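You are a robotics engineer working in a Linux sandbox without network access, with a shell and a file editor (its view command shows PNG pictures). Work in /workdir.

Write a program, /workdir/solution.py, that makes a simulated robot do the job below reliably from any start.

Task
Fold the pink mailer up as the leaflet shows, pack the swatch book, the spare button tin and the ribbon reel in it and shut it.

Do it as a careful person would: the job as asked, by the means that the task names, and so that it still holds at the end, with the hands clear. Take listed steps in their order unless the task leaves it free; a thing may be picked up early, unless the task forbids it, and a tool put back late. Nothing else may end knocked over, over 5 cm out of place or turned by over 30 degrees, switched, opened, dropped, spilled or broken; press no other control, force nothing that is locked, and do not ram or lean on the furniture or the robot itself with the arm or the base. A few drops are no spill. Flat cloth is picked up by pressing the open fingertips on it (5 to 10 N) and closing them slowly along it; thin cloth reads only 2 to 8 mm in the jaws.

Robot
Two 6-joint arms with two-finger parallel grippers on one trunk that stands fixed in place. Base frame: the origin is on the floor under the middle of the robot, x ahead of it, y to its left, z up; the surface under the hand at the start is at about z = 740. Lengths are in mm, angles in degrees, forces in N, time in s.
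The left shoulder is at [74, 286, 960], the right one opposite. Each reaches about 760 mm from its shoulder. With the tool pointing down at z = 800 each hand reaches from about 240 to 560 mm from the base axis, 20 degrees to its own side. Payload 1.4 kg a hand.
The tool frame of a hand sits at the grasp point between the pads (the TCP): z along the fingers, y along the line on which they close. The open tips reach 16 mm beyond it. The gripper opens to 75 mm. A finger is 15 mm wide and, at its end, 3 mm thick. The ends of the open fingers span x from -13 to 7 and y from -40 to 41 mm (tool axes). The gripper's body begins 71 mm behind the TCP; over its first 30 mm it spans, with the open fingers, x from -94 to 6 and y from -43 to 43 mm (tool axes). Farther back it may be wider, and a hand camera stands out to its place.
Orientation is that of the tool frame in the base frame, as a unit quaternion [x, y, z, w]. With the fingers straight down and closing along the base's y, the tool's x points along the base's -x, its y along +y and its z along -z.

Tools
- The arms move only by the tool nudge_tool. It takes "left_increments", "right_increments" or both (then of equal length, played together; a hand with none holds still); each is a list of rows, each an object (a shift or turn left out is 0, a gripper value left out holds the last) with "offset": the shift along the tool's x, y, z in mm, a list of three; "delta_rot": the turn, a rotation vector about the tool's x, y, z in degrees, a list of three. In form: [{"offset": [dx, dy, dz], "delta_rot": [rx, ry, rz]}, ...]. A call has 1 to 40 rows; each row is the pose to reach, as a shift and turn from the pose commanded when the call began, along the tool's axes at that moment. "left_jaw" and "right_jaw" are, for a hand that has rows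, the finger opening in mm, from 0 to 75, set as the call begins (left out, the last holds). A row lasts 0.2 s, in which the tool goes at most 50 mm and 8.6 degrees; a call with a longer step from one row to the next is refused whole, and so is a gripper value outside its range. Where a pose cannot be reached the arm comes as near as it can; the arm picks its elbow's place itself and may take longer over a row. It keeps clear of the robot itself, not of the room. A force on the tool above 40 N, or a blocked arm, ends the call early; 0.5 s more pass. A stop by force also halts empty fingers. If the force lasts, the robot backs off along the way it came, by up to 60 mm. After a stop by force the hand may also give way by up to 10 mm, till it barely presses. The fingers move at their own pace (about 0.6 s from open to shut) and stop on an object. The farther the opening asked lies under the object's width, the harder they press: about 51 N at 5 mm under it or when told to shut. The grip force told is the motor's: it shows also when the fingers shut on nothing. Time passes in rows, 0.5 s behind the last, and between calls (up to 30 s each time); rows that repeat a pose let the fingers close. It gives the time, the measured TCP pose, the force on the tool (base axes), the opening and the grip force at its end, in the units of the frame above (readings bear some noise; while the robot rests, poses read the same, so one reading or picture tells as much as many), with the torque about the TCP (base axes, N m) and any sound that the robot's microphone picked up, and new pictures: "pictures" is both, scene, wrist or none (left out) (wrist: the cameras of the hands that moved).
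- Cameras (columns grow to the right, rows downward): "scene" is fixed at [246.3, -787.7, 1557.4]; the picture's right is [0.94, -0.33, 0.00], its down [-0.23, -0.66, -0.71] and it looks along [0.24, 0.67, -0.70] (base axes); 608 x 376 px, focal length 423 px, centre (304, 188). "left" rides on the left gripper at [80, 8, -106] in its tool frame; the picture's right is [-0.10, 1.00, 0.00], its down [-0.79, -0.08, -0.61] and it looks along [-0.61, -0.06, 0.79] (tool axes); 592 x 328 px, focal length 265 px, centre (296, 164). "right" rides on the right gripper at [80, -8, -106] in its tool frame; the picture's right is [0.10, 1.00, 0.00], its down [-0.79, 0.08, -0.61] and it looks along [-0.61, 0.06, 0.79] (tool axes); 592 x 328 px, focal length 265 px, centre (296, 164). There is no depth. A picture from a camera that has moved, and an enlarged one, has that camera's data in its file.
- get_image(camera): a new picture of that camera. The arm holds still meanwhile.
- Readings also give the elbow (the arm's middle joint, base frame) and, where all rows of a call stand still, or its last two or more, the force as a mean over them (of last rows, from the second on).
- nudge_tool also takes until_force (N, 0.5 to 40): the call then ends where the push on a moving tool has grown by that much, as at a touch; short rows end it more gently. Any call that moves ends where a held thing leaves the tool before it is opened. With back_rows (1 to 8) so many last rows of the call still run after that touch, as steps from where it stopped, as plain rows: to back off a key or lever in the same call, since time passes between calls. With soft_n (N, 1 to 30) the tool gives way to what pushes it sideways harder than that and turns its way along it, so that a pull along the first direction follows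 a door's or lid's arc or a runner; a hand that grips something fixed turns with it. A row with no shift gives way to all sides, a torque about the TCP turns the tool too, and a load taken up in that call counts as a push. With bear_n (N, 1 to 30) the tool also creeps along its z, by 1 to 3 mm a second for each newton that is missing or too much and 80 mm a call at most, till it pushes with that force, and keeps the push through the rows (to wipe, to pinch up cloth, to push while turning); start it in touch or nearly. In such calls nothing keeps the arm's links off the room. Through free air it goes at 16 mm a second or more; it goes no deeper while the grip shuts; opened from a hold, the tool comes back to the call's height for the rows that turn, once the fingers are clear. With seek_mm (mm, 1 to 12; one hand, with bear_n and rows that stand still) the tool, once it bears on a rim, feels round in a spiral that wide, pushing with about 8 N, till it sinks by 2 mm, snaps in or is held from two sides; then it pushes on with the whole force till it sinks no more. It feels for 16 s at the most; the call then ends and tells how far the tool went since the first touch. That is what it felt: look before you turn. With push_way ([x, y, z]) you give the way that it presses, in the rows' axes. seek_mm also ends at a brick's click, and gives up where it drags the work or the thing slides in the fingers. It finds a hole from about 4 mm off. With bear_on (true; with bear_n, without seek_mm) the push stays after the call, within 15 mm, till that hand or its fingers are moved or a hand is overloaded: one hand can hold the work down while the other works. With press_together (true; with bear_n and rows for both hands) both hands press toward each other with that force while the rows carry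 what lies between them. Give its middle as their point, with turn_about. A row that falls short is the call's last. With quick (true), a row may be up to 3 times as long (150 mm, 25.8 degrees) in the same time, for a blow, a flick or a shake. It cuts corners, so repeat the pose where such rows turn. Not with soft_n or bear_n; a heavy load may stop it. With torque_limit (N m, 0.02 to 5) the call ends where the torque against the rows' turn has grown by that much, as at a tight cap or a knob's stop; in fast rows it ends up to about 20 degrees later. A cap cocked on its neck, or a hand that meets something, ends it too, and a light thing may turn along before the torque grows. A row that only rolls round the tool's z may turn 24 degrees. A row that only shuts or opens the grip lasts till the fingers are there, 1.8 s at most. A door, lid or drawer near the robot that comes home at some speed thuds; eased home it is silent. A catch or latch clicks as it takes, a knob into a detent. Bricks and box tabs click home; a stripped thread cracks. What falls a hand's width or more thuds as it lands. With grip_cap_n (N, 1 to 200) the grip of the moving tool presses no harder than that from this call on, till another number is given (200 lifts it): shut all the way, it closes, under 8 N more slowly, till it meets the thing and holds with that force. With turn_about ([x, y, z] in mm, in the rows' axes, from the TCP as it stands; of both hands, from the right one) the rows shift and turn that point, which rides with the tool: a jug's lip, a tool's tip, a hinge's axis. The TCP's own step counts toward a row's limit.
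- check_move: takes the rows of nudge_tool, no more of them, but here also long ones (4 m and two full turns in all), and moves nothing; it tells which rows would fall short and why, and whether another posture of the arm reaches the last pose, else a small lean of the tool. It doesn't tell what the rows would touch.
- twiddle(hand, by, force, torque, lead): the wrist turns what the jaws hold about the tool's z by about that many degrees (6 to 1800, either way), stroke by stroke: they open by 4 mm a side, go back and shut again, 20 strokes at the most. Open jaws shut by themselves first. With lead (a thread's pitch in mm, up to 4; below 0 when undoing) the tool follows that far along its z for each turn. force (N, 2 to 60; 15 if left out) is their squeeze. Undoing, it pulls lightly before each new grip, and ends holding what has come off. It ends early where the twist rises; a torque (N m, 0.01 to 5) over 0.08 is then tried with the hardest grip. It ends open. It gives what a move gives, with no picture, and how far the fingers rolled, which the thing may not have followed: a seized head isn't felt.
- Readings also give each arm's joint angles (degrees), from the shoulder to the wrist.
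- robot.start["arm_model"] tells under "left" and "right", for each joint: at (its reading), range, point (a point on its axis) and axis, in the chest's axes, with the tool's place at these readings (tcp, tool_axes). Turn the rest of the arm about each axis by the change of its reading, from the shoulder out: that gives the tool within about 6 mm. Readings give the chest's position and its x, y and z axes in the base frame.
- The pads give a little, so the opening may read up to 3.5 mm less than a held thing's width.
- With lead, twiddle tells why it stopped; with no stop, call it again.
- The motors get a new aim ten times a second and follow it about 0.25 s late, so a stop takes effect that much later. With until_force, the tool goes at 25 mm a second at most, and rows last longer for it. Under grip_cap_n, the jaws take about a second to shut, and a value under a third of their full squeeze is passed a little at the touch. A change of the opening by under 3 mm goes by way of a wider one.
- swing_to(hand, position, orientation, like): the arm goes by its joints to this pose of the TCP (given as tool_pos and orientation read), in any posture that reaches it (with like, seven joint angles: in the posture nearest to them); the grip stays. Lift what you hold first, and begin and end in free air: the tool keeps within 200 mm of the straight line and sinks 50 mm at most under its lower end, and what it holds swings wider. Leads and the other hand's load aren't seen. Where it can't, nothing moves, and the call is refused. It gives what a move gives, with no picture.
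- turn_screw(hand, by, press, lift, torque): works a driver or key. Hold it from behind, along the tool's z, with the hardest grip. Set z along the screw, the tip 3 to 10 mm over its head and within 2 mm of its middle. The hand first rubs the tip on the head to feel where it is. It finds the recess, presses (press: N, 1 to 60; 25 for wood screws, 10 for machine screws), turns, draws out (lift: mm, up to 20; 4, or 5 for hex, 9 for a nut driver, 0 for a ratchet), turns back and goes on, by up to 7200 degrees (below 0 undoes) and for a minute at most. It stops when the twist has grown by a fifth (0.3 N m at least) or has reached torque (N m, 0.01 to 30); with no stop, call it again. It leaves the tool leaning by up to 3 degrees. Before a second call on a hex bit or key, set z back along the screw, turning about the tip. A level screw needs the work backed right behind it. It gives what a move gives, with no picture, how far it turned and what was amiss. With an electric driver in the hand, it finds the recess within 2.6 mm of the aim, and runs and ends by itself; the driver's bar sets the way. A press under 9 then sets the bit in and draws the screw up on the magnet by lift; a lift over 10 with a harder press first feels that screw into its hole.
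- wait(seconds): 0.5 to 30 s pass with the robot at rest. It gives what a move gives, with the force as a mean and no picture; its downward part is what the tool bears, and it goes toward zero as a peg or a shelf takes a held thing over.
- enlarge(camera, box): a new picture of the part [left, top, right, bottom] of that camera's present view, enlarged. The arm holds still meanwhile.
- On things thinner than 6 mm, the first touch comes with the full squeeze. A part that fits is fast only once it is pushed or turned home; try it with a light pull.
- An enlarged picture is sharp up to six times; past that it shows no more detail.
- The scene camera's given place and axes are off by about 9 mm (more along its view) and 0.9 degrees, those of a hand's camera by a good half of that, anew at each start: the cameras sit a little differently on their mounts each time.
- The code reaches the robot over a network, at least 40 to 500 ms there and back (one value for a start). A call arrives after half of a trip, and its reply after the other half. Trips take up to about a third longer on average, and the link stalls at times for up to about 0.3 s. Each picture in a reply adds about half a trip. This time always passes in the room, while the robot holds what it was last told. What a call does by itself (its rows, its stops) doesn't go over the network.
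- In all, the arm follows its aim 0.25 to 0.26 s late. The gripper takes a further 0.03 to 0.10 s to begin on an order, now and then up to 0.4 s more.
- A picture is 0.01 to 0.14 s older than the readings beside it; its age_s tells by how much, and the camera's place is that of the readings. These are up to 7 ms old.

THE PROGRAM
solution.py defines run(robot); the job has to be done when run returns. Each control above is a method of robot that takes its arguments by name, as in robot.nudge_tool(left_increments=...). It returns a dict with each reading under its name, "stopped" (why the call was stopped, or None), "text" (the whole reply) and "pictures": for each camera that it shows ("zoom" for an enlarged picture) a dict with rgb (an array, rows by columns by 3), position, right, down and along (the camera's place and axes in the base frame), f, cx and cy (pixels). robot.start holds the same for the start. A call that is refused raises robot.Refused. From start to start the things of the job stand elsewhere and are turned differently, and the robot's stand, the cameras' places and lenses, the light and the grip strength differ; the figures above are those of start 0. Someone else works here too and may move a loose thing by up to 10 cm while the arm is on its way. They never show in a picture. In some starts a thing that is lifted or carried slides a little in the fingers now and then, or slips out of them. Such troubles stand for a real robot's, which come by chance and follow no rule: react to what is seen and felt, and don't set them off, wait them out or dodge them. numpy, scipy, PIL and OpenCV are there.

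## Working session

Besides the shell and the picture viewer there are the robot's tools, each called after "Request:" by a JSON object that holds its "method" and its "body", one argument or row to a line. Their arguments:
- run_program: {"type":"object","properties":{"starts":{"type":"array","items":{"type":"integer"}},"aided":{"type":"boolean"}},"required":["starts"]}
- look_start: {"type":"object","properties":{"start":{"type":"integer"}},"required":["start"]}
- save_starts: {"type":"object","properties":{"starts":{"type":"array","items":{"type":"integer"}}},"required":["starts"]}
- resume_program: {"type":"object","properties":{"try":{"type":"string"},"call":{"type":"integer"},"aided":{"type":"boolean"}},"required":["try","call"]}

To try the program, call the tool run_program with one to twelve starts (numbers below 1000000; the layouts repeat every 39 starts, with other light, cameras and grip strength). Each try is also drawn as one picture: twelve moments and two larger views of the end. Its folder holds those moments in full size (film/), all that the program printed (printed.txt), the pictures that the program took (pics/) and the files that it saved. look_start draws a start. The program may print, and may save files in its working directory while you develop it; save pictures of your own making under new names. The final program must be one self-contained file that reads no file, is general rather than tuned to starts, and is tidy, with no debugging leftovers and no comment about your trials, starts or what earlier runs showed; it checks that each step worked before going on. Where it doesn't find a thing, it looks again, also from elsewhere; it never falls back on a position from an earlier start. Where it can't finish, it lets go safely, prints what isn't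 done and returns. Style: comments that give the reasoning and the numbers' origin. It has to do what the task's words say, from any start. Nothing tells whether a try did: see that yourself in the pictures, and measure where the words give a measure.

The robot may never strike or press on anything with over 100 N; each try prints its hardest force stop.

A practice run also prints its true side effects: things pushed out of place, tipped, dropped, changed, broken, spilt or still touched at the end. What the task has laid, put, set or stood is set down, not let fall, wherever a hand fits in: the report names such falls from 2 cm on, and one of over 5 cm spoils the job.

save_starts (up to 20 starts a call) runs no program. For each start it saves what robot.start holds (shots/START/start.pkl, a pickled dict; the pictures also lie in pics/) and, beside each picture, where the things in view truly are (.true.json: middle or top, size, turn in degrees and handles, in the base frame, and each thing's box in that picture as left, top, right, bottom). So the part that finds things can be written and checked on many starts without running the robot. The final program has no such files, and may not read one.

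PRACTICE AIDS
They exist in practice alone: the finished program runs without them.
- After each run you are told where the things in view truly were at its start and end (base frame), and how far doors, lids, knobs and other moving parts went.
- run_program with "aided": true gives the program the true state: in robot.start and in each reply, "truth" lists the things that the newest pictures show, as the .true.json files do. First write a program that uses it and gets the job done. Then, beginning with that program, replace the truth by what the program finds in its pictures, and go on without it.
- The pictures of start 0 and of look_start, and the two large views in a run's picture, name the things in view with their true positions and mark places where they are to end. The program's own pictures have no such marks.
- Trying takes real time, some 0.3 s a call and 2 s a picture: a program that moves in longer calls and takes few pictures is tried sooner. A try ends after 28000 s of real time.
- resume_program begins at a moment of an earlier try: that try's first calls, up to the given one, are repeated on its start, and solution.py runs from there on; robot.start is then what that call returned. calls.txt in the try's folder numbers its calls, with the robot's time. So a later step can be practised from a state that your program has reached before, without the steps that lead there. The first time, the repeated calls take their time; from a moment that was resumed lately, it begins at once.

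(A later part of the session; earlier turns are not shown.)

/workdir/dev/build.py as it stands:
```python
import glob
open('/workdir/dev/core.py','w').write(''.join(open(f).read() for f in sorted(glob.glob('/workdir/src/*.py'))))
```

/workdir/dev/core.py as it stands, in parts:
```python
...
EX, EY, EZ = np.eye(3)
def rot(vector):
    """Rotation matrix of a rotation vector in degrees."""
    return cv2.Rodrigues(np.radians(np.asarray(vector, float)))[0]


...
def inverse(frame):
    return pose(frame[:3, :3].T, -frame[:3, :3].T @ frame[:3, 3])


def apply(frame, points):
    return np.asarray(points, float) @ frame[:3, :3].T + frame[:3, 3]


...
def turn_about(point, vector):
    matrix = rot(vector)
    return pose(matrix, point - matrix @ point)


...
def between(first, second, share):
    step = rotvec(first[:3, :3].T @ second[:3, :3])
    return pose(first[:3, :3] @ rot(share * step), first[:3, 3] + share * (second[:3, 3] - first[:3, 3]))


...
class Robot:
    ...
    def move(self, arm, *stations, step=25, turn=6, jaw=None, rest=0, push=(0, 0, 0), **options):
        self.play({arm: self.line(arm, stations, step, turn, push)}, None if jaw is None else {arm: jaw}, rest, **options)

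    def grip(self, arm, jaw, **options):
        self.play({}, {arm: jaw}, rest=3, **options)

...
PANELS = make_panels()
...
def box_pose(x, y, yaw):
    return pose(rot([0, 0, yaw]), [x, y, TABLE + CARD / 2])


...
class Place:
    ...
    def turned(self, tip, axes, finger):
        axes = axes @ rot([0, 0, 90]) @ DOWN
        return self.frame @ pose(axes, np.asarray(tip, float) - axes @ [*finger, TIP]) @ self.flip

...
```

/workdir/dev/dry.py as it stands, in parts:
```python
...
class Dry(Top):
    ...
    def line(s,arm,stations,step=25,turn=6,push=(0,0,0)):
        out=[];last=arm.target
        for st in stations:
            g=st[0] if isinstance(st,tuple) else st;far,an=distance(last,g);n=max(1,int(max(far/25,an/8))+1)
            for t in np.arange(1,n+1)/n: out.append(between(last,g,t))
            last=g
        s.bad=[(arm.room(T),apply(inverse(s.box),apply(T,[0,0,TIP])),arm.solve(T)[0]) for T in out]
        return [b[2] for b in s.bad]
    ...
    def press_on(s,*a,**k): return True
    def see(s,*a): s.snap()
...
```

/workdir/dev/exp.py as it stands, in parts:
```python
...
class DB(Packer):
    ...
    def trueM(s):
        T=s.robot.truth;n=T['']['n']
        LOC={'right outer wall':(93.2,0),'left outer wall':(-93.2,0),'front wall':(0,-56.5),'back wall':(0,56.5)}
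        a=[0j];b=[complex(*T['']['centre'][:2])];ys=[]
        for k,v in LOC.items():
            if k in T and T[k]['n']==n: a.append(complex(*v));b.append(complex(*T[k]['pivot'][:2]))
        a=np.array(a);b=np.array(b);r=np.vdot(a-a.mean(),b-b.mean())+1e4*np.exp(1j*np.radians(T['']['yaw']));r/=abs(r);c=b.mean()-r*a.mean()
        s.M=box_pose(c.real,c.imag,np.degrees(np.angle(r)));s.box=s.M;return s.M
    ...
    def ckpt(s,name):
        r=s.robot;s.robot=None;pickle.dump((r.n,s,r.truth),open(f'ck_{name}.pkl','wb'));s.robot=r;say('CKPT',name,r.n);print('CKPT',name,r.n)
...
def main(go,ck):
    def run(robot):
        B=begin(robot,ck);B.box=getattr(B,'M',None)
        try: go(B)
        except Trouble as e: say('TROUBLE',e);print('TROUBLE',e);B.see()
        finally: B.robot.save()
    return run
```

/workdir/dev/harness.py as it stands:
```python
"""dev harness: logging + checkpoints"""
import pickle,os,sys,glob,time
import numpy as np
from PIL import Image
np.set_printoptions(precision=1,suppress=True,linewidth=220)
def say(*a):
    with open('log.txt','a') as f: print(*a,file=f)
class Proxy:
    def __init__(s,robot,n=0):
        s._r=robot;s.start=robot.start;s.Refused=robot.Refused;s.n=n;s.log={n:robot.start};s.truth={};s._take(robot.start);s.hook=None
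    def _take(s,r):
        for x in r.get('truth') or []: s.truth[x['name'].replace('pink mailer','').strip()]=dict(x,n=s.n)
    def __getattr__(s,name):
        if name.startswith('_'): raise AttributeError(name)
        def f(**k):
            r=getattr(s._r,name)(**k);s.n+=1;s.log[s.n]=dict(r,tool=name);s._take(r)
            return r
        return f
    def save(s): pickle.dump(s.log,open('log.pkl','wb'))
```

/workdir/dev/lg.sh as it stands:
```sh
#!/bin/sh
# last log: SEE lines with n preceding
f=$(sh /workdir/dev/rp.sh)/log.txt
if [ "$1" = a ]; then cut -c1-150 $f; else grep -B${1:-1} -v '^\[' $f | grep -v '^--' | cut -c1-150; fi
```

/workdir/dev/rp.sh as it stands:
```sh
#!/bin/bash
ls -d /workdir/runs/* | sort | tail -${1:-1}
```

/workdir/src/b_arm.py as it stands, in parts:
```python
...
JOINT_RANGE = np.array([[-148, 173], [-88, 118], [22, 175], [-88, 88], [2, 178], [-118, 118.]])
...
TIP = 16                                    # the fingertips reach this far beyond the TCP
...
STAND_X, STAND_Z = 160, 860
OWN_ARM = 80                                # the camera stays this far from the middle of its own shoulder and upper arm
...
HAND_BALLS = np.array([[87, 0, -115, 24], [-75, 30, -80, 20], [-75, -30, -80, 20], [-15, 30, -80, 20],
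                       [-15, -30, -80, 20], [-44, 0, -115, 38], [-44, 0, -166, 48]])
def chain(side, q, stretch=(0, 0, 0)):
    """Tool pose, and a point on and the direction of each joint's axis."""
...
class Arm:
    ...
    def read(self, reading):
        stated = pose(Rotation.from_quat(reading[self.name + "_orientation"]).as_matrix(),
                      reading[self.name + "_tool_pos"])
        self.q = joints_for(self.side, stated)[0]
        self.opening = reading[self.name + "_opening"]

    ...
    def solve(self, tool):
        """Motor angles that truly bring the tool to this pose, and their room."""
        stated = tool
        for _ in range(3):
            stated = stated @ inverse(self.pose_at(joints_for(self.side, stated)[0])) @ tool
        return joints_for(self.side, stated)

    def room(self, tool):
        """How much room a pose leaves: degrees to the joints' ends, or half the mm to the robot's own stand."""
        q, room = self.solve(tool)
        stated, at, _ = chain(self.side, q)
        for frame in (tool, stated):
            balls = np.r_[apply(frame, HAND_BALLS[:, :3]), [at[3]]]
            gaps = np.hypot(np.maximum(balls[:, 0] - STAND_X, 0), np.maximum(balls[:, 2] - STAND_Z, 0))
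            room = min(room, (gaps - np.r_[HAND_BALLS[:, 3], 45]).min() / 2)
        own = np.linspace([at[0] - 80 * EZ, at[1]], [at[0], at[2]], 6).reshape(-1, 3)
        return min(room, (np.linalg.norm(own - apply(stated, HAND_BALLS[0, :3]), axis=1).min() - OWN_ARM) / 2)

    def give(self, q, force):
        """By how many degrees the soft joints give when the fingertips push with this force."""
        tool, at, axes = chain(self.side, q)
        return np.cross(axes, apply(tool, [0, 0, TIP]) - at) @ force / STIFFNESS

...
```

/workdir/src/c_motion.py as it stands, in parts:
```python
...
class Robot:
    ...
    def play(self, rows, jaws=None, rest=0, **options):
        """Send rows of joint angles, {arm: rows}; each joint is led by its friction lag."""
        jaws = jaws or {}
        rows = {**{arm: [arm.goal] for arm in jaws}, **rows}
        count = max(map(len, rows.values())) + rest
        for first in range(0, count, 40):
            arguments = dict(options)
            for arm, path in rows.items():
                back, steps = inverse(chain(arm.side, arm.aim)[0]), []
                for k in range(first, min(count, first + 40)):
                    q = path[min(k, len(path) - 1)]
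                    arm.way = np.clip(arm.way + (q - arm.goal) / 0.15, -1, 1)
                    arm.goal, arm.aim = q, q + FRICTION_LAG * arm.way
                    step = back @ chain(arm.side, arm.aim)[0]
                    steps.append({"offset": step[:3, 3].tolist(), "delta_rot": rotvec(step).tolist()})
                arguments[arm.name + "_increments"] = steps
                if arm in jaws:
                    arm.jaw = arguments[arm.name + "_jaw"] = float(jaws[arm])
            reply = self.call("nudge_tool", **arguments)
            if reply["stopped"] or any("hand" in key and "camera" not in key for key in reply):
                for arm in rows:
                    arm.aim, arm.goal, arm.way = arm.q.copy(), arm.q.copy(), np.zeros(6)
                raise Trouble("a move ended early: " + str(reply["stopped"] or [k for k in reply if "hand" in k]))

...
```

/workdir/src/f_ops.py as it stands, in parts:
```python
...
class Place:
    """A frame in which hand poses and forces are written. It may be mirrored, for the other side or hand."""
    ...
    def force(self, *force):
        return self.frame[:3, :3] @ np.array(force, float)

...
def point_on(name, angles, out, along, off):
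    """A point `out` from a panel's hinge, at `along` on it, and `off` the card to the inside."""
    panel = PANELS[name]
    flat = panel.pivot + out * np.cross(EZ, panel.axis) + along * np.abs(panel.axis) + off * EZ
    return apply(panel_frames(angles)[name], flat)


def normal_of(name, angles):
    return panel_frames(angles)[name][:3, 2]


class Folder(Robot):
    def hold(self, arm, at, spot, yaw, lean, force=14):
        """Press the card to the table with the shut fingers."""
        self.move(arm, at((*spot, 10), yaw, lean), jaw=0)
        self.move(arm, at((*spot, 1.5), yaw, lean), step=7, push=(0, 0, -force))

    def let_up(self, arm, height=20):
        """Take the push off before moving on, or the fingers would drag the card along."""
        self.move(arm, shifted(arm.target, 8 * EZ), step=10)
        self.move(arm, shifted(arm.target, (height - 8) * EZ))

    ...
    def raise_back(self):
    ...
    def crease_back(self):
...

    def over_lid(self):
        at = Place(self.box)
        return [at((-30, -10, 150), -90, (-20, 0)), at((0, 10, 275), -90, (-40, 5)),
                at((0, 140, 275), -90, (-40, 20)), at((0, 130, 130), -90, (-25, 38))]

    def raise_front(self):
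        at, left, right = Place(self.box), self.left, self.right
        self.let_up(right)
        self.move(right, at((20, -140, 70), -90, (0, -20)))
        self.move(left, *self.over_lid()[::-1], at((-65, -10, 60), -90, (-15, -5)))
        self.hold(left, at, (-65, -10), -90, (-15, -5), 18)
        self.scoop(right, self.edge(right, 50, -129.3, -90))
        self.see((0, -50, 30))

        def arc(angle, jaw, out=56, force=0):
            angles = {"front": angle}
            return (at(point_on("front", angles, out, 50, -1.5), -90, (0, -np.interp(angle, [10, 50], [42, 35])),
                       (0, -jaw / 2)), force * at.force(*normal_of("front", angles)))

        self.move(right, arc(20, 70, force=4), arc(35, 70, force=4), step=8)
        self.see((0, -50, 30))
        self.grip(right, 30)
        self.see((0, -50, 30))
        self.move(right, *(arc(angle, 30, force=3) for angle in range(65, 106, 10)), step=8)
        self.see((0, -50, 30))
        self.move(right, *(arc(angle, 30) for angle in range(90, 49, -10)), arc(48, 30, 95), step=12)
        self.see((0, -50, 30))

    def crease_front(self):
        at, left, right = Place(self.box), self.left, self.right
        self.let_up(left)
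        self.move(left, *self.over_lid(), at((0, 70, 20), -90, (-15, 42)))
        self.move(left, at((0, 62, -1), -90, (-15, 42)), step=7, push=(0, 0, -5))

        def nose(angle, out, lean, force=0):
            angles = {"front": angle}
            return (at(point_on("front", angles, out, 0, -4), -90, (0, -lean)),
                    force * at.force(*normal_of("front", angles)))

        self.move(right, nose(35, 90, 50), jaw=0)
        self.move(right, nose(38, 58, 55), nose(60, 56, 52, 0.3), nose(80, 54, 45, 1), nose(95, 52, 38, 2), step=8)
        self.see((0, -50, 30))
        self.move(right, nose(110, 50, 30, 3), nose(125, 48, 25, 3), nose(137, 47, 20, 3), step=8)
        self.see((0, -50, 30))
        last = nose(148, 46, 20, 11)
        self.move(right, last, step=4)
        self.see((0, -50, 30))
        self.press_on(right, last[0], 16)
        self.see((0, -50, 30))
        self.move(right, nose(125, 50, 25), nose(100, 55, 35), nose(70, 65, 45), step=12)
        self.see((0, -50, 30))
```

```bash
cd /workdir
python3 - <<'E'
s=open('src/f_ops.py').read()
i=s.index('    def over_lid(self)');j=s.index('    def crease_front')
s=s[:i]+'''    def raise_front(self):
        at, left, right = Place(self.box), self.left, self.right
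        self.let_up(right)
        self.move(right, at((20, -150, 60), -90, (0, -50)))

        def arc(angle, out, finger=0):
            return at(point_on("back", {"back": angle}, out, -20, 0), -90, (-30, 24), (0, finger))

        self.move(left, at((-20, 150, 200), -90, (-30, 30)), arc(72, 290), arc(84, 280), jaw=75)
        self.move(left, arc(84, 225), arc(75, 225, -37))
        self.move(left, *(arc(angle, 225, -37) for angle in range(70, 49, -10)), step=14)
        self.see((0, 0, 60), 300)
        self.move(left, arc(45, 225, -37), step=14)
        self.see((0, 0, 60), 300)

    def pinch_front(self):
        at, left, right = Place(self.box), self.left, self.right

        def arc(angle, out, finger=0):
            return at(point_on("back", {"back": angle}, out, -20, 0), -90, (-30, 24), (0, finger))

        def hand(angle, tilt=0, out=50):
            frame = turn_about(PANELS["back"].pivot, (-tilt, 0, 0))
            return at(apply(frame, point_on("front", {"front": angle}, out, 25, 0)), -90, (0, angle + tilt - 90))

        self.move(right, hand(10, 20, 95), jaw=75)
        self.move(right, hand(10, 20), step=12)
        self.see((0, 0, 60), 300)
        self.grip(right, 0)
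        self.see((0, 0, 60), 300)
        self.move(left, arc(60, 230, -37), arc(70, 240), arc(70, 290), at((0, 170, 200), -90, (-25, 35)))
        self.move(right, hand(25, 10), hand(45, 1), step=8, turn=4)
        self.see((0, 0, 60), 300)
        self.move(right, *(hand(angle) for angle in range(60, 121, 15)), turn=5, push=(0, 0, -3))
        self.see((0, 0, 60), 300)
        self.move(right, *(hand(angle) for angle in range(105, 59, -15)))
        self.grip(right, 30)
        self.move(right, hand(60, 0, 95))
        self.see((0, 0, 60), 300)

'''+s[j:]
s=s.replace('''        self.let_up(left)
        self.move(left, *self.over_lid(), at((0, 70, 20), -90, (-15, 42)))
''','''        self.move(left, at((0, 72, 20), -90, (-15, 42)), jaw=0)
''')
open('src/f_ops.py','w').write(s)
E
python3 dev/build.py; cd dev; cat > t1.py <<'E'
from dry import *
D=Dry(box_pose(399,109,-14));D.raise_back();D.angles['back']=57;D.crease_back();D.angles['back']=83;D.raise_front();D.pinch_front();D.angles['front']=50;D.card=True;D.crease_front()
E
python3 t1.py; cat > ../solution.py <<'E'
import sys
sys.path.insert(0,'/workdir/dev')
from exp import *
def go(B):
    B.raise_front();B.ckpt('tilt');B.pinch_front();B.ckpt('f1');B.trueM();B.crease_front();B.ckpt('front')
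run=main(go,(37,'back'))
E
```

```text
pinch_front:556 r room -479@[ 25. -32.  43.] q[ 47.  86.  14. 107. 104.  64.]
pinch_front:558 r room -222@[ 25. -44.  48.] q[44. 82. 14. 97. 98. 59.]
```

```bash
cd /workdir/dev; cat > t1.py <<'E'
from dry import *
D=Dry(box_pose(405,125,-10));R=D.right
for dy in (0,-45):
  at=Place(box_pose(405,125+dy,-10))
  for x in (-35,25):
    for ph in (10,20,30):
        r=[]
        for a,t in ((10,20),(45,0),(90,0),(100,0),(115,0)):
            fr=turn_about(PANELS["back"].pivot, (-t, 0, 0))
            T=at.turned(apply(fr,point_on('front',{'front':a},50,x,0)),rot([90-a-t,0,0])@rot([0,-ph,0])@rot([0,0,-90]),(0,0));r.append(round(R.room(T)))
        print(dy,x,ph,r)
E
python3 t1.py
```

```text
0 -35 10 [23, 25, 31, -4, -283]
0 -35 20 [16, 17, 28, 17, -212]
0 -35 30 [11, 12, 19, 21, -140]
0 25 10 [52, 54, 20, -120, -382]
0 25 20 [39, 47, 35, -27, -295]
0 25 30 [29, 41, 47, 22, -208]
-45 -35 10 [23, 25, 38, 20, -134]
-45 -35 20 [16, 17, 28, 29, -55]
-45 -35 30 [11, 12, 19, 21, 4]
-45 25 10 [47, 54, 32, 7, -242]
-45 25 20 [39, 46, 44, 25, -148]
-45 25 30 [26, 39, 49, 37, -53]
```

```bash
cd /workdir; python3 - <<'E'
s=open('src/f_ops.py').read()
i=s.index('        def hand(angle, tilt=0');j=s.index('    def crease_front')
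s=s[:i]+'''        def hand(angle, tilt=0, out=50):
            frame = turn_about(PANELS["back"].pivot, (-tilt, 0, 0))
            tip = point_on("front", {"front": angle}, out, 22 + (50 - out) / 2, 0)
            return at.turned(apply(frame, tip), rot([90 - angle - tilt, 0, 0]) @ rot([0, -25, 0]) @ rot([0, 0, -90]),
                             (0, 0))

        self.move(right, hand(10, 20, 95), jaw=75)
        self.move(right, hand(10, 20), step=12)
        self.see((0, 0, 60), 300)
        self.grip(right, 0)
        self.see((0, 0, 60), 300)
        self.move(left, arc(60, 230, -37), arc(70, 240), arc(70, 290), at((0, 170, 200), -90, (-25, 35)))
        self.move(right, hand(25, 10), hand(45, 1), step=8, turn=4)
        self.see((0, 0, 60), 300)
        self.box = box_pose(395, 90, -5)
        at = Place(self.box)
        self.move(right, hand(60, 1), step=10)
        self.move(right, *(hand(angle) for angle in range(75, 106, 15)), turn=5, push=(0, 0, -3))
        self.see((0, 0, 60), 300)
        self.move(right, *(hand(angle) for angle in (90, 70, 52)))
        self.grip(right, 30)
        self.move(right, hand(52, 0, 95))
        self.see((0, 0, 60), 300)

'''+s[j:]
s=s.replace('''        self.move(left, at((0, 62, -1), -90, (-15, 42)), step=7, push=(0, 0, -5))
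''','''        self.move(left, at((0, 63, 14), -90, (-15, 42)), step=7)
''').replace('at((0, 72, 20), -90, (-15, 42)), jaw=0','at((0, 80, 25), -90, (-15, 42)), jaw=0')
open('src/f_ops.py','w').write(s)
E
python3 dev/build.py; cd dev; cat > t1.py <<'E'
from dry import *
D=Dry(box_pose(399,109,-14));D.raise_back();D.angles['back']=57;D.crease_back();D.angles['back']=83;D.raise_front();D.pinch_front();D.angles['front']=50;D.card=True;D.crease_front()
E
python3 t1.py
```

```text
(no output)
```

Request:
{"method": "resume_program", "body": {
  "try": "037_start16",
  "call": 127,
  "aided": true
}}

```text
start 16: the program ran to its end; ended at 337 s after 39 calls; force stops 0; side effects: mailer front is still touched; mailer left inner is still touched; picture: runs/040_start16/film.png
truly, at the start (base frame, mm): pink mailer middle [399.0, 109.0, 741.0], turned -14.0 degrees; swatch book middle [300.0, 452.0, 748.0], turned 52.0 degrees; pink mailer inside top [400.0, 113.0, 743.0], turned -14.0 degrees; spare button tin middle [408.0, -145.0, 748.0], turned -2.0 degrees; ribbon reel middle [335.0, -71.0, 748.0], turned -163.0 degrees; pink mailer left front ear middle [264.0, 49.0, 741.0], turned to -0.0 degrees (shut 90.0, open 0.0); pink mailer front wall middle [376.0, 19.0, 741.0], turned to 0.0 degrees (shut 90.0, open 0.0); pink mailer left back ear middle [309.0, 226.0, 741.0], turned to 0.0 degrees (shut 90.0, open 0.0); pink mailer left lid wing middle [338.0, 314.0, 741.0], turned to 0.0 degrees (shut 90.0, open 0.0); pink mailer left outer wall middle [273.0, 141.0, 741.0], turned to -0.0 degrees (shut 90.0, open 0.0); pink mailer left wall top middle [234.0, 151.0, 741.0], turned to 0.0 degrees (shut 90.0, open 0.0); pink mailer back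 wall middle [421.0, 200.0, 741.0], turned to -0.0 degrees (shut 90.0, open 0.0); pink mailer left inner wall middle [196.0, 161.0, 741.0], turned to 0.0 degrees (shut 90.0, open 0.0); pink mailer lid middle [444.0, 288.0, 741.0], turned to -0.0 degrees (shut 90.0, open 0.0); pink mailer right front ear middle [488.0, -8.0, 741.0], turned to -0.0 degrees (shut 90.0, open 0.0); pink mailer tuck flap middle [465.0, 373.0, 741.0], turned to -0.0 degrees (shut 90.0, open 0.0)
truly, at the end (base frame, mm): pink mailer middle [388.0, 67.0, 771.0], turned 1.0 degrees; swatch book middle [261.0, 500.0, 748.0], turned 60.0 degrees; pink mailer inside top [388.0, 71.0, 772.0], turned 1.0 degrees; spare button tin middle [287.0, -399.0, 748.0], turned 44.0 degrees; ribbon reel middle [359.0, -421.0, 748.0], turned -163.0 degrees; pink mailer front wall middle [395.0, -13.0, 811.0], turned to 31.1 degrees (shut 90.0, open 0.0); pink mailer back wall middle [385.0, 158.0, 757.0], turned to 14.9 degrees (shut 90.0, open 0.0); pink mailer lid middle [383.0, 249.0, 758.0], turned to 0.1 degrees (shut 90.0, open 0.0); pink mailer right back ear middle [499.0, 159.0, 744.0], turned to 1.9 degrees (shut 90.0, open 0.0); pink mailer left front ear middle [281.0, -15.0, 824.0], turned to 0.0 degrees (shut 90.0, open 0.0); pink mailer right lid wing middle [491.0, 251.0, 745.0], turned to 1.4 degrees (shut 90.0, open 0.0); pink mailer left back ear middle [270.0, 154.0, 767.0], turned to -7.9 degrees (shut 90.0, open 0.0); pink mailer left outer wall middle [259.0, 63.0, 783.0], turned to -5.5 degrees (shut 90.0, open 0.0); pink mailer right outer wall middle [518.0, 70.0, 758.0], turned to 4.1 degrees (shut 90.0, open 0.0); pink mailer left lid wing middle [274.0, 246.0, 771.0], turned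 to -0.0 degrees (shut 90.0, open 0.0); pink mailer tuck flap middle [381.0, 337.0, 759.0], turned to 0.9 degrees (shut 90.0, open 0.0)
truly, parts that move: pink mailer left front ear turns from 90 (shut) to 0 (open) degrees: -0 at the start, -0 to -0 on the way, 0 at the end; pink mailer front wall turns from 90 (shut) to 0 (open) degrees: 0 at the start, 0 to 99.9 on the way, 31.1 at the end; pink mailer left back ear turns from 90 (shut) to 0 (open) degrees: 0 at the start, -11.4 to 0 on the way, -7.9 at the end; pink mailer left lid wing turns from 90 (shut) to 0 (open) degrees: 0 at the start, 0 to 0 on the way, -0 at the end; pink mailer left outer wall turns from 90 (shut) to 0 (open) degrees: -0 at the start, -8.2 to 0.3 on the way, -5.5 at the end; pink mailer left wall top turns from 90 (shut) to 0 (open) degrees: 0 at the start, -1.2 to 0 on the way, -1.2 at the end; pink mailer back wall turns from 90 (shut) to 0 (open) degrees: -0 at the start, -0 to 83.3 on the way, 14.9 at the end; pink mailer left inner wall turns from 90 (shut) to 0 (open) degrees: 0 at the start, 0 to 0 on the way, 0 at the end
CKPT tilt 136
CKPT f1 151
CKPT front 166
```

```bash
cd /workdir; sh dev/lg.sh 1; python3 dev/show.py -s 0.5 -c 4 l
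```

```text
[133]  l tip[-15.9 234.  157.7] off[ 0.2 -1.  -0.3] F[0.2 0.2 0.6] Fr[-0.8 -2.   0.3] o75.0 
   SEE 134: box [400.0, 114.0, 760.0] -14.0 18 {'Lback ear': -8, 'back': 68, 'tuck flap': -1}
[135]  l tip[-16.6 247.9 144.1] off[-0.5 -1.6 -0.7] F[0.  0.1 0.2] Fr[-1.  -1.   0.2] o75.0 
   SEE 136: box [400.0, 116.0, 766.0] -14.0 23 {'Lback ear': -8, 'back': 68, 'tuck flap': -1}
CKPT tilt 136
[138]  r tip[ 23.1 -92.3  66.7] off[1.2 0.7 3. ] F[ 0.2 -0.   0.2] Fr[-0.9 -0.6  0.5] o74.8 
   SEE 139: box [400.0, 117.0, 766.0] -14.0 23 {'back': 68, 'tuck flap': -1, 'Rback ear': -8}
[140]  r tip[ 23.5 -90.7  68.3] off[1.5 2.3 4.7] F[-0.8 -2.6  1. ] Fr[-0.3 -0.9  1.4] o2.5 
   SEE 141: box [401.0, 116.0, 764.0] -14.0 22 {'front': 6, 'back': 66, 'lid': -1, 'tuck flap': -1, 'Rback ear': -6}
[143]  r tip[ 26.5 -75.9  59. ] off[ 4.5 15.3 21. ] F[ 1.9  2.1 -4.8] Fr[ 0.2 -1.2  2.1] o2.5 
   SEE 144: box [405.0, 127.0, 755.0] -14.0 14 {'front': 25, 'back': 66, 'lid': -1, 'Rback ear': -7}
[146]  r tip[ 30.5 -47.4  51.1] off[ 0.8 11.8  2.8] F[ 0.5 -1.4 -2. ] Fr[-2.  -1.7  3.3] o2.5 
   SEE 147: box [400.0, 106.0, 741.0] -6.0 0 {'front': 100, 'back': 50, 'lid': -2, 'Rback ear': -6}
[150]  r tip[  17.3 -133.1   74. ] off[-1.4  0.  -0.9] F[ 0.2  0.4 -0.5] Fr[-0.2  1.  -0.7] o29.5 
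   SEE 151: box [393.0, 91.0, 747.0] -6.0 5 {'front': 47, 'back': 53, 'lid': -2, 'Rback ear': -7}
CKPT f1 151
[155]  r tip[  15.9 -101.    37.9] off[ 15.9 -45.  -14.3] F[-2.4 14.6 -3.5] Fr[ -4.  -19.4   7. ] o3.4 
   SEE 156: box [390.0, 44.0, 766.0] 11.0 13 {'front': 54, 'Lback ear': -8, 'Louter': -8, 'back': 3, 'lid': 2, 'tuck flap': 1, 'Rlid wing': 11, 'Rback
[157]  r tip[ -0.2 -39.5  27.4] off[ -0.2 -14.7  -7.6] F[-0.7  3.   1.2] Fr[-3.2 -7.   1.7] o2.1 
   SEE 158: box [397.0, 109.0, 758.0] -1.0 9 {'front': 71, 'Lback ear': -8, 'back': 9, 'Rfront ear': -6, 'Rlid wing': 1, 'Rback ear': 8, 'Router': 9}
[159]  r tip[ 10.1 -10.6  17.9] off[10.6  9.6 -9.5] F[-1.6  0.8 -1.2] Fr[-1.1 -1.6  1. ] o2.1 
   SEE 160: box [414.0, 137.0, 751.0] -2.0 5 {'front': 69, 'Lback ear': -8, 'Lwall top': -1, 'back': 10, 'Rlid wing': 1, 'Rback ear': 4, 'Router': 5}
[163]  r tip[ -1.7 -19.6  27.5] off[-1.7  0.1 -0.2] F[-2.7 -2.2  2.8] Fr[ 2.8  3.1 -0.4] o2.1 
   SEE 164: box [399.0, 130.0, 757.0] -1.0 9 {'front': 68, 'Lback ear': -8, 'Lwall top': -1, 'back': 11, 'Rlid wing': 1, 'Rback ear': 7, 'Router': 8}
[165]  r tip[ -0.5 -84.3  51.6] off[-0.5 -1.8 -8.1] F[-0.4 -1.1  2.2] Fr[1.5 0.9 0.5] o2.1 
   SEE 166: box [388.0, 67.0, 771.0] 1.0 16 {'front': 31, 'Lback ear': -8, 'Louter': -6, 'back': 15, 'tuck flap': 1, 'Rlid wing': 1, 'Rback ear': 2, '
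CKPT front 166
['134 zoom', '136 zoom', '139 zoom', '141 zoom', '144 zoom', '147 zoom', '151 zoom', '156 zoom', '158 zoom', '160 zoom', '164 zoom', '166 zoom']
```

View /workdir/dev/a.png

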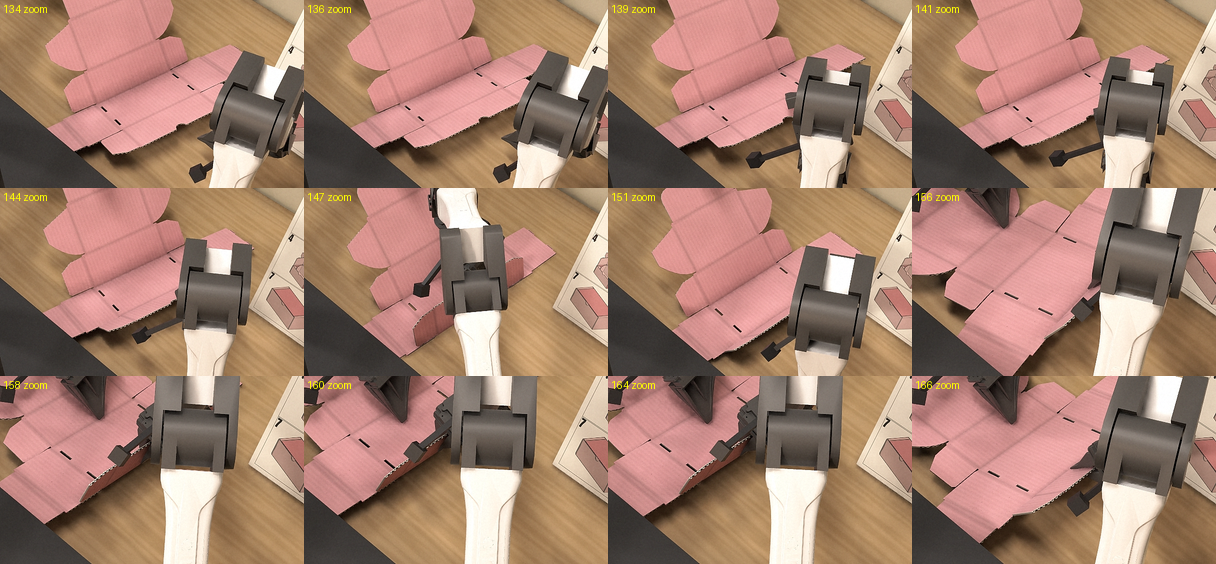

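```bash
cd /workdir; python3 - <<'E'
s=open('src/f_ops.py').read()
s=s.replace('''arc(60, 230, -37), arc(70, 240), arc(70, 290), at((0, 170, 200), -90, (-25, 35)))''','''arc(55, 230, -37), arc(60, 240, -20), arc(60, 290), arc(45, 290))''')
s=s.replace('''        self.move(left, at((0, 80, 25)''','''        self.move(left, at((0, 150, 90), -90, (-25, 40)), at((0, 80, 25)''')
open('src/f_ops.py','w').write(s)
E
python3 dev/build.py; cd dev; python3 t1.py; cat > ../solution.py <<'E'
import sys
sys.path.insert(0,'/workdir/dev')
from exp import *
def go(B):
    B.pinch_front();B.ckpt('f1');B.trueM();B.crease_front();B.ckpt('front')
run=main(go,(40,'tilt'))
E
```

```text
(no output)
```

Request:
{"method": "resume_program", "body": {
  "try": "040_start16",
  "call": 136,
  "aided": true
}}

```text
start 16: the program ran to its end; ended at 340 s after 30 calls; force stops 0; side effects: mailer front is still touched; mailer back is still touched; picture: runs/041_start16/film.png
truly, at the start (base frame, mm): pink mailer middle [399.0, 109.0, 741.0], turned -14.0 degrees; swatch book middle [300.0, 452.0, 748.0], turned 52.0 degrees; pink mailer inside top [400.0, 113.0, 743.0], turned -14.0 degrees; spare button tin middle [408.0, -145.0, 748.0], turned -2.0 degrees; ribbon reel middle [335.0, -71.0, 748.0], turned -163.0 degrees; pink mailer left front ear middle [264.0, 49.0, 741.0], turned to -0.0 degrees (shut 90.0, open 0.0); pink mailer front wall middle [376.0, 19.0, 741.0], turned to 0.0 degrees (shut 90.0, open 0.0); pink mailer left back ear middle [309.0, 226.0, 741.0], turned to 0.0 degrees (shut 90.0, open 0.0); pink mailer left lid wing middle [338.0, 314.0, 741.0], turned to 0.0 degrees (shut 90.0, open 0.0); pink mailer left outer wall middle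 [273.0, 141.0, 741.0], turned to -0.0 degrees (shut 90.0, open 0.0); pink mailer left wall top middle [234.0, 151.0, 741.0], turned to 0.0 degrees (shut 90.0, open 0.0); pink mailer back wall middle [421.0, 200.0, 741.0], turned to -0.0 degrees (shut 90.0, open 0.0); pink mailer left inner wall middle [196.0, 161.0, 741.0], turned to 0.0 degrees (shut 90.0, open 0.0); pink mailer lid middle [444.0, 288.0, 741.0], turned to -0.0 degrees (shut 90.0, open 0.0); pink mailer right front ear middle [488.0, -8.0, 741.0], turned to -0.0 degrees (shut 90.0, open 0.0); pink mailer tuck flap middle [465.0, 373.0, 741.0], turned to -0.0 degrees (shut 90.0, open 0.0)
truly, at the end (base frame, mm): pink mailer middle [392.0, 100.0, 745.0], turned -5.0 degrees; swatch book middle [261.0, 500.0, 748.0], turned 60.0 degrees; pink mailer inside top [393.0, 104.0, 746.0], turned -5.0 degrees; spare button tin middle [287.0, -399.0, 748.0], turned 44.0 degrees; ribbon reel middle [359.0, -421.0, 748.0], turned -163.0 degrees; pink mailer back wall middle [398.0, 165.0, 777.0], turned to 79.9 degrees (shut 90.0, open 0.0); pink mailer front wall middle [386.0, 24.0, 777.0], turned to 51.9 degrees (shut 90.0, open 0.0); pink mailer lid middle [400.0, 186.0, 866.0], turned to -0.3 degrees (shut 90.0, open 0.0); pink mailer left back ear middle [284.0, 178.0, 775.0], turned to -7.8 degrees (shut 90.0, open 0.0); pink mailer right back ear middle [513.0, 158.0, 775.0], turned to -7.8 degrees (shut 90.0, open 0.0); pink mailer left front ear middle [271.0, 34.0, 777.0], turned to 0.0 degrees (shut 90.0, open 0.0); pink mailer left outer wall middle [263.0, 112.0, 745.0], turned to 0.3 degrees (shut 90.0, open 0.0); pink mailer left lid wing middle [291.0, 196.0, 865.0], turned to -0.0 degrees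 (shut 90.0, open 0.0); pink mailer right outer wall middle [522.0, 89.0, 745.0], turned to 0.1 degrees (shut 90.0, open 0.0); pink mailer right lid wing middle [509.0, 176.0, 866.0], turned to -0.0 degrees (shut 90.0, open 0.0); pink mailer left wall top middle [223.0, 115.0, 745.0], turned to -0.0 degrees (shut 90.0, open 0.0)
truly, parts that move: pink mailer left front ear turns from 90 (shut) to 0 (open) degrees: -0 at the start, -0 to -0 on the way, 0 at the end; pink mailer front wall turns from 90 (shut) to 0 (open) degrees: 0 at the start, 0 to 100.4 on the way, 51.9 at the end; pink mailer left back ear turns from 90 (shut) to 0 (open) degrees: 0 at the start, -11.4 to 0 on the way, -7.8 at the end; pink mailer left lid wing turns from 90 (shut) to 0 (open) degrees: 0 at the start, 0 to 0 on the way, -0 at the end; pink mailer left outer wall turns from 90 (shut) to 0 (open) degrees: -0 at the start, -0 to 0.7 on the way, 0.3 at the end; pink mailer left wall top turns from 90 (shut) to 0 (open) degrees: 0 at the start, 0 to 0 on the way, -0 at the end; pink mailer back wall turns from 90 (shut) to 0 (open) degrees: -0 at the start, -0 to 95.8 on the way, 79.9 at the end; pink mailer left inner wall turns from 90 (shut) to 0 (open) degrees: 0 at the start, 0 to 0 on the way, 0 at the end
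CKPT f1 151
CKPT front 166
```

```bash
cd /workdir; sh dev/lg.sh 1; python3 dev/show.py -s 0.5 -c 4 l 147-170
```

```text
[138]  r tip[ 22.7 -92.6  64.3] off[0.7 0.4 0.7] F[-0.7 -2.1  1. ] Fr[-0.4  0.  -0.1] o74.8 
   SEE 139: box [400.0, 117.0, 766.0] -14.0 23 {'back': 68, 'tuck flap': -1, 'Rback ear': -8}
[140]  r tip[ 23.2 -90.8  65.9] off[1.2 2.2 2.3] F[-0.6 -2.3  0.9] Fr[-0.4 -0.1  1.8] o2.5 
   SEE 141: box [401.0, 115.0, 762.0] -14.0 21 {'front': 8, 'back': 65, 'lid': -1, 'tuck flap': -1, 'Rback ear': -6}
[143]  r tip[ 26.3 -76.9  57.3] off[ 4.3 14.3 19.4] F[ 2.7  3.9 -5.6] Fr[-0.8 -0.4  1.7] o2.5 
   SEE 144: box [405.0, 126.0, 754.0] -14.0 13 {'front': 27, 'back': 65, 'lid': -1, 'tuck flap': -1, 'Rback ear': -7}
[146]  r tip[ 30.  -49.6  50.6] off[0.3 9.5 2.3] F[ 0.5 -1.2 -2. ] Fr[-1.1 -2.2  2.9] o2.5 
   SEE 147: box [399.0, 103.0, 741.0] -6.0 0 {'front': 100, 'Lback ear': -8, 'back': 65, 'lid': -1, 'tuck flap': -1, 'Rback ear': -8}
[150]  r tip[  17.3 -132.7   74.5] off[-1.4  0.5 -0.4] F[ 0.4  0.6 -0.3] Fr[-0.2  1.2 -1.9] o29.5 
   SEE 151: box [394.0, 92.0, 741.0] -5.0 0 {'front': 50, 'Lback ear': -8, 'back': 67, 'lid': -1, 'tuck flap': -1, 'Rback ear': -8}
CKPT f1 151
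[155]  r tip[  1.6 -54.9  55.1] off[1.6 1.  2.9] F[-0.1  1.4  0.1] Fr[-0.8 -3.2 -0.3] o0.0 
   SEE 156: box [395.0, 97.0, 758.0] -5.0 16 {'front': 62, 'Lback ear': -8, 'back': 89, 'lid': -1, 'Rback ear': -8}
[157]  r tip[  1.6 -44.1  28. ] off[  1.6 -19.3  -7. ] F[-0.6  4.9 -2.2] Fr[ 0.4 -6.3  1.4] o0.0 
   SEE 158: box [396.0, 103.0, 755.0] -5.0 14 {'front': 77, 'Lback ear': -8, 'back': 96, 'Rback ear': -8}
[159]  r tip[ -1.1 -43.8   1. ] off[ -0.5 -23.6 -26.5] F[-1.1  5.7 -3.5] Fr[-0.2 -6.3  3.6] o0.0 
   SEE 160: box [394.0, 105.0, 741.0] -5.0 0 {'front': 93, 'Lback ear': -8, 'back': 96, 'Rback ear': -8}
[163]  r tip[ -2.2 -25.4  26.6] off[-2.1 -6.5 -1.7] F[-1.3 10.6 -0.3] Fr[ -0.2 -13.1   2.3] o0.0 
   SEE 164: box [395.0, 120.0, 754.0] -6.0 13 {'front': 78, 'Lback ear': -8, 'Louter': 1, 'back': 90, 'Rback ear': -8}
[165]  r tip[ -3.5 -83.8  54.5] off[-3.5 -1.3 -5.2] F[-0.  -0.8  1.4] Fr[ 0.8 -0.  -1.1] o0.0 
   SEE 166: box [392.0, 100.0, 745.0] -5.0 3 {'front': 52, 'Lback ear': -8, 'back': 80, 'Rback ear': -8}
CKPT front 166
['147 zoom', '151 zoom', '156 zoom', '158 zoom', '160 zoom', '164 zoom', '166 zoom']
```

View /workdir/dev/a.png

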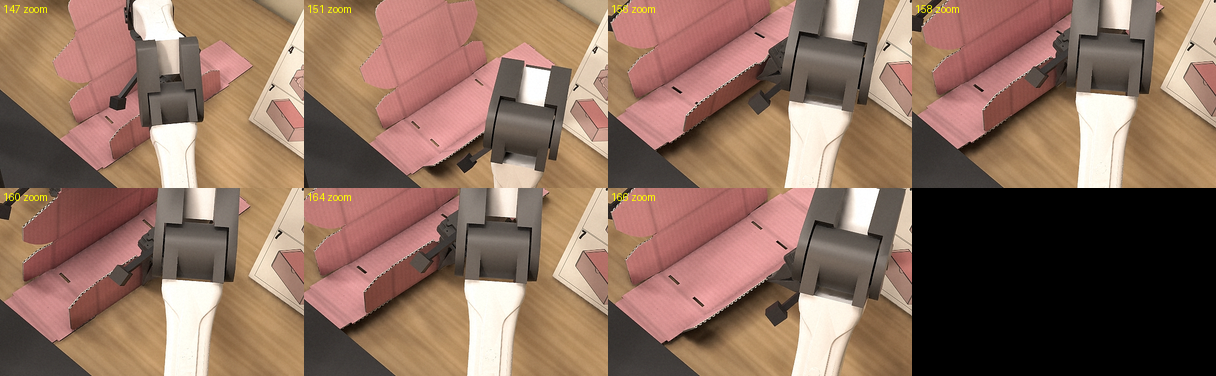

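```bash
cd /workdir
python3 - <<'E'
s=open('src/f_ops.py').read()
i=s.index('    def raise_front(self)')
s=s[:i]+'''    def on_lid(self, angle, out=225):
        return Place(self.box)(point_on("back", {"back": angle}, out, -20, 4), -90, (-30, 5))

    def tilt_up(self):
        at, left, right = Place(self.box), self.left, self.right
        self.let_up(right)
        self.move(right, at((55, -150, 60), -90, (0, -50)))
        self.move(left, at((-20, 150, 200), -90, (-30, 30)), self.on_lid(68, 285), self.on_lid(100, 285), self.on_lid(100))
        self.move(left, *(self.on_lid(angle) for angle in (90, 80, 70, 60, 52, 46)), step=14)
        self.see((0, 0, 60), 300)

    def fold_front(self):
        at, left, right = Place(self.box), self.left, self.right

        def hand(angle, tilt=0, out=50):
            frame = turn_about(PANELS["back"].pivot, (-tilt, 0, 0))
            tip = point_on("front", {"front": angle}, out, 55 + (50 - out) / 3, 0)
            return at.turned(apply(frame, tip), rot([90 - angle - tilt, 0, 0]) @ rot([0, -15, 0]) @ rot([0, 0, -90]),
                             (0, 0))

        self.move(right, hand(10, 20, 95), jaw=75)
        self.move(right, hand(10, 20), step=12)
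        self.grip(right, 0)
        self.see((0, 0, 60), 300)
        self.move(left, self.on_lid(60), self.on_lid(80), self.on_lid(95))
        self.move(right, hand(25, 10), hand(45, 1), hand(65), hand(48), step=8, turn=4, push=(0, 0, -3))
        self.see((0, 0, 60), 300)
        self.move(left, at((-80, 20, 110), -90, (-20, -8)))
        self.hold(left, at, (-80, 30), -90, (-20, -8), 16)
        self.see((0, 0, 60), 300)

        def nose(angle, lean, force=0, out=52):
            angles = {"front": angle}
            return (at(point_on("front", angles, out, 55, -1.5), -90, (0, -lean), (0, -15)),
                    force * at.force(*normal_of("front", angles)))

        self.move(right, nose(40, 45), jaw=30, rest=2)
        self.move(right, nose(60, 45, 2), nose(80, 42, 3), nose(95, 40, 3), step=8)
        self.see((0, -50, 30))
        self.move(right, nose(110, 38, 3), nose(125, 35, 3), nose(137, 32, 3), step=8)
        self.see((0, -50, 30))
        last = nose(149, 30, 12, 48)
        self.move(right, last, step=4)
        self.see((0, -50, 30))
        self.press_on(right, last[0], 16)
        self.see((0, -50, 30))
        self.move(right, nose(125, 33), nose(100, 33), nose(80, 25), nose(80, 25, 0, 100), step=12)
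        self.see((0, -50, 30))
'''
open('src/f_ops.py','w').write(s)
E
python3 dev/build.py; cd dev; cat > t1.py <<'E'
from dry import *
D=Dry(box_pose(399,109,-14));D.raise_back();D.angles['back']=57;D.crease_back();D.angles['back']=83;D.tilt_up();D.fold_front()
E
python3 t1.py; cat > ../solution.py <<'E'
import sys
sys.path.insert(0,'/workdir/dev')
from exp import *
def go(B):
    B.tilt_up();B.ckpt('tilt');B.fold_front();B.ckpt('front')
run=main(go,(37,'back'))
E
```

```text
(no output)
```

Request:
{"method": "resume_program", "body": {
  "try": "037_start16",
  "call": 127,
  "aided": true
}}

```text
start 16: the program ran to its end; ended at 313 s after 17 calls; force stops 0; side effects: mailer is still touched; mailer front is still touched; picture: runs/042_start16/film.png
truly, at the start (base frame, mm): pink mailer middle [399.0, 109.0, 741.0], turned -14.0 degrees; swatch book middle [300.0, 452.0, 748.0], turned 52.0 degrees; pink mailer inside top [400.0, 113.0, 743.0], turned -14.0 degrees; spare button tin middle [408.0, -145.0, 748.0], turned -2.0 degrees; ribbon reel middle [335.0, -71.0, 748.0], turned -163.0 degrees; pink mailer left front ear middle [264.0, 49.0, 741.0], turned to -0.0 degrees (shut 90.0, open 0.0); pink mailer front wall middle [376.0, 19.0, 741.0], turned to 0.0 degrees (shut 90.0, open 0.0); pink mailer left back ear middle [309.0, 226.0, 741.0], turned to 0.0 degrees (shut 90.0, open 0.0); pink mailer left lid wing middle [338.0, 314.0, 741.0], turned to 0.0 degrees (shut 90.0, open 0.0); pink mailer left outer wall middle [273.0, 141.0, 741.0], turned to -0.0 degrees (shut 90.0, open 0.0); pink mailer left wall top middle [234.0, 151.0, 741.0], turned to 0.0 degrees (shut 90.0, open 0.0); pink mailer back wall middle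 [421.0, 200.0, 741.0], turned to -0.0 degrees (shut 90.0, open 0.0); pink mailer left inner wall middle [196.0, 161.0, 741.0], turned to 0.0 degrees (shut 90.0, open 0.0); pink mailer lid middle [444.0, 288.0, 741.0], turned to -0.0 degrees (shut 90.0, open 0.0); pink mailer right front ear middle [488.0, -8.0, 741.0], turned to -0.0 degrees (shut 90.0, open 0.0); pink mailer tuck flap middle [465.0, 373.0, 741.0], turned to -0.0 degrees (shut 90.0, open 0.0)
truly, at the end (base frame, mm): pink mailer middle [399.0, 112.0, 741.0], turned -14.0 degrees; swatch book middle [261.0, 500.0, 748.0], turned 60.0 degrees; pink mailer inside top [400.0, 116.0, 743.0], turned -14.0 degrees; spare button tin middle [287.0, -399.0, 748.0], turned 44.0 degrees; ribbon reel middle [359.0, -421.0, 748.0], turned -163.0 degrees; pink mailer left outer wall middle [273.0, 144.0, 741.0], turned to 0.0 degrees (shut 90.0, open 0.0); pink mailer left back ear middle [305.0, 211.0, 772.0], turned to -7.8 degrees (shut 90.0, open 0.0); pink mailer front wall middle [379.0, 33.0, 768.0], turned to 46.6 degrees (shut 90.0, open 0.0); pink mailer left wall top middle [234.0, 154.0, 742.0], turned to -0.0 degrees (shut 90.0, open 0.0); pink mailer back wall middle [416.0, 180.0, 775.0], turned to 67.1 degrees (shut 90.0, open 0.0); pink mailer left front ear middle [267.0, 62.0, 767.0], turned to 0.0 degrees (shut 90.0, open 0.0); pink mailer left inner wall middle [196.0, 163.0, 742.0], turned to -0.0 degrees (shut 90.0, open 0.0); pink mailer left lid wing middle [319.0, 242.0, 858.0], turned to -0.0 degrees (shut 90.0, open 0.0); pink mailer right outer wall middle [525.0, 80.0, 742.0], turned to 0.0 degrees (shut 90.0, open 0.0); pink mailer lid middle [425.0, 216.0, 859.0], turned to -1.0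 degrees (shut 90.0, open 0.0); pink mailer right wall top middle [563.0, 70.0, 742.0], turned to -0.0 degrees (shut 90.0, open 0.0)
truly, parts that move: pink mailer left front ear turns from 90 (shut) to 0 (open) degrees: -0 at the start, -0 to -0 on the way, 0 at the end; pink mailer front wall turns from 90 (shut) to 0 (open) degrees: 0 at the start, 0 to 46.6 on the way, 46.6 at the end; pink mailer left back ear turns from 90 (shut) to 0 (open) degrees: 0 at the start, -11.4 to 0 on the way, -7.8 at the end; pink mailer left lid wing turns from 90 (shut) to 0 (open) degrees: 0 at the start, 0 to 0 on the way, -0 at the end; pink mailer left outer wall turns from 90 (shut) to 0 (open) degrees: -0 at the start, -0 to -0 on the way, 0 at the end; pink mailer left wall top turns from 90 (shut) to 0 (open) degrees: 0 at the start, 0 to 0 on the way, -0 at the end; pink mailer back wall turns from 90 (shut) to 0 (open) degrees: -0 at the start, -0 to 83.3 on the way, 67.1 at the end; pink mailer left inner wall turns from 90 (shut) to 0 (open) degrees: 0 at the start, 0 to 0 on the way, -0 at the end
CKPT tilt 133
TROUBLE a move ended early: ['left hand out of reach, approached as far as the arm can']
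```

```bash
cd /workdir; sh dev/lg.sh 1; python3 dev/show.py -s 0.5 -c 4 l
```

```text
[132]  l tip[-20.1 208.2 163.8] off[-0.1 -1.7 -0.9] F[0.  0.1 0.4] Fr[ 0.7 -0.   0.3] o0.0 
   SEE 133: box [400.0, 116.0, 764.0] -14.0 22 {'Lback ear': -8, 'back': 68, 'tuck flap': -1}
CKPT tilt 133
[136]  r tip[ 55.8 -92.9  64.3] off[0.8 0.  0.7] F[-0.2 -1.   0.3] Fr[-1.2 -0.9  1.2] o2.5 
   SEE 137: box [400.0, 114.0, 761.0] -14.0 20 {'front': 9, 'back': 66, 'lid': -1, 'tuck flap': -1}
[139]  r tip[ 54.3 -89.3  36.8] off[-0.6  0.7 -0.3] F[-0.2 -0.4 -2.4] Fr[-0.   0.6  2.9] o2.5 
   SEE 140: box [399.0, 112.0, 741.0] -14.0 0 {'front': 47, 'back': 67, 'lid': -1, 'tuck flap': -1, 'Rback ear': -8}
[143]  l tip[-88.8  30.2   2.6] off[-49.7   8.  -32.3] F[0. 0. 0.] Fr[-1.5  0.  18.9] o0.0 
TROUBLE a move ended early: ['left hand out of reach, approached as far as the arm can']
   SEE 144: box [399.0, 112.0, 741.0] -14.0 0 {'front': 47, 'Lback ear': -8, 'back': 67, 'lid': -1}
['133 zoom', '137 zoom', '140 zoom', '144 zoom']
```

View /workdir/dev/a.png

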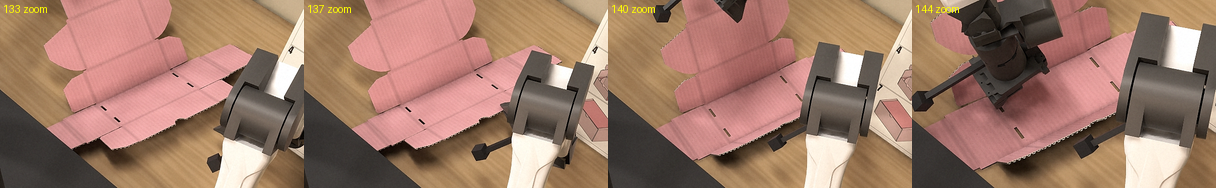

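```bash
cd /workdir; python3 - <<'E'
s=open('src/b_arm.py').read()
i=s.index('    def room(self');j=s.index('    def give(self')
s=s[:i]+'''    def room(self, tool, push=(0, 0, 0)):
        """How much room a pose leaves: degrees to the joints' ends, or half the mm to the robot's own body."""
        q, room = self.solve(tool)
        q = q + self.give(q, push)
        stated, at, _ = chain(self.side, q)
        room = min(room, (q - JOINT_RANGE[:, 0]).min(), (JOINT_RANGE[:, 1] - q).min())
        for frame in (tool, stated):
            balls = np.r_[apply(frame, HAND_BALLS[:, :3]), [at[3]]]
            gaps = np.hypot(np.maximum(balls[:, 0] - STAND_X, 0), np.maximum(balls[:, 2] - STAND_Z, 0))
            room = min(room, (gaps - np.r_[HAND_BALLS[:, 3], 45]).min() / 2)
        own = np.linspace([at[0] - 80 * EZ, at[1]], [at[0], at[2]], 6).reshape(-1, 3)
        return min(room, (np.linalg.norm(own - apply(stated, HAND_BALLS[0, :3]), axis=1).min() - OWN_ARM) / 2)

'''+s[j:]
open('src/b_arm.py','w').write(s)
s=open('src/c_motion.py').read()
s=s.replace("arm.aim, arm.goal, arm.way = arm.q.copy(), arm.q.copy(), np.zeros(6)","arm.aim, arm.goal, arm.way, arm.push = arm.q.copy(), arm.q.copy(), np.zeros(6), np.zeros(3)")
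open('src/c_motion.py','w').write(s)
s=open('dev/dry.py').read()
s=s.replace("for t in np.arange(1,n+1)/n: out.append(between(last,g,t))","for t in np.arange(1,n+1)/n: out.append((between(last,g,t),np.array(st[1] if isinstance(st,tuple) else push,float)))")
s=s.replace("s.bad=[(arm.room(T),apply(inverse(s.box),apply(T,[0,0,TIP])),arm.solve(T)[0]) for T in out]","s.bad=[(arm.room(T,F),apply(inverse(s.box),apply(T,[0,0,TIP])),arm.solve(T)[0]) for T,F in out]")
open('dev/dry.py','w').write(s)
E
python3 dev/build.py; cd dev; python3 t1.py;  sed -i 's/(-80, 20, 110), -90, (-20, -8)/(-80, 20, 110), -90, (-8, -3)/; s/(-80, 30), -90, (-20, -8), 16/(-80, 30), -90, (-8, -3), 16/' ../src/f_ops.py; python3 build.py; echo; python3 t1.py
```

```text
fold_front:553 l room -4@[-80.  30.   2.] q[ 34.  23. 135.   6. 104.  18.]
```

```bash
cd /workdir; cat > solution.py <<'E'
import sys
sys.path.insert(0,'/workdir/dev')
from exp import *
def go(B):
    B.fold_front();B.ckpt('front')
run=main(go,(42,'tilt'))
E
```

```text
(no output)
```

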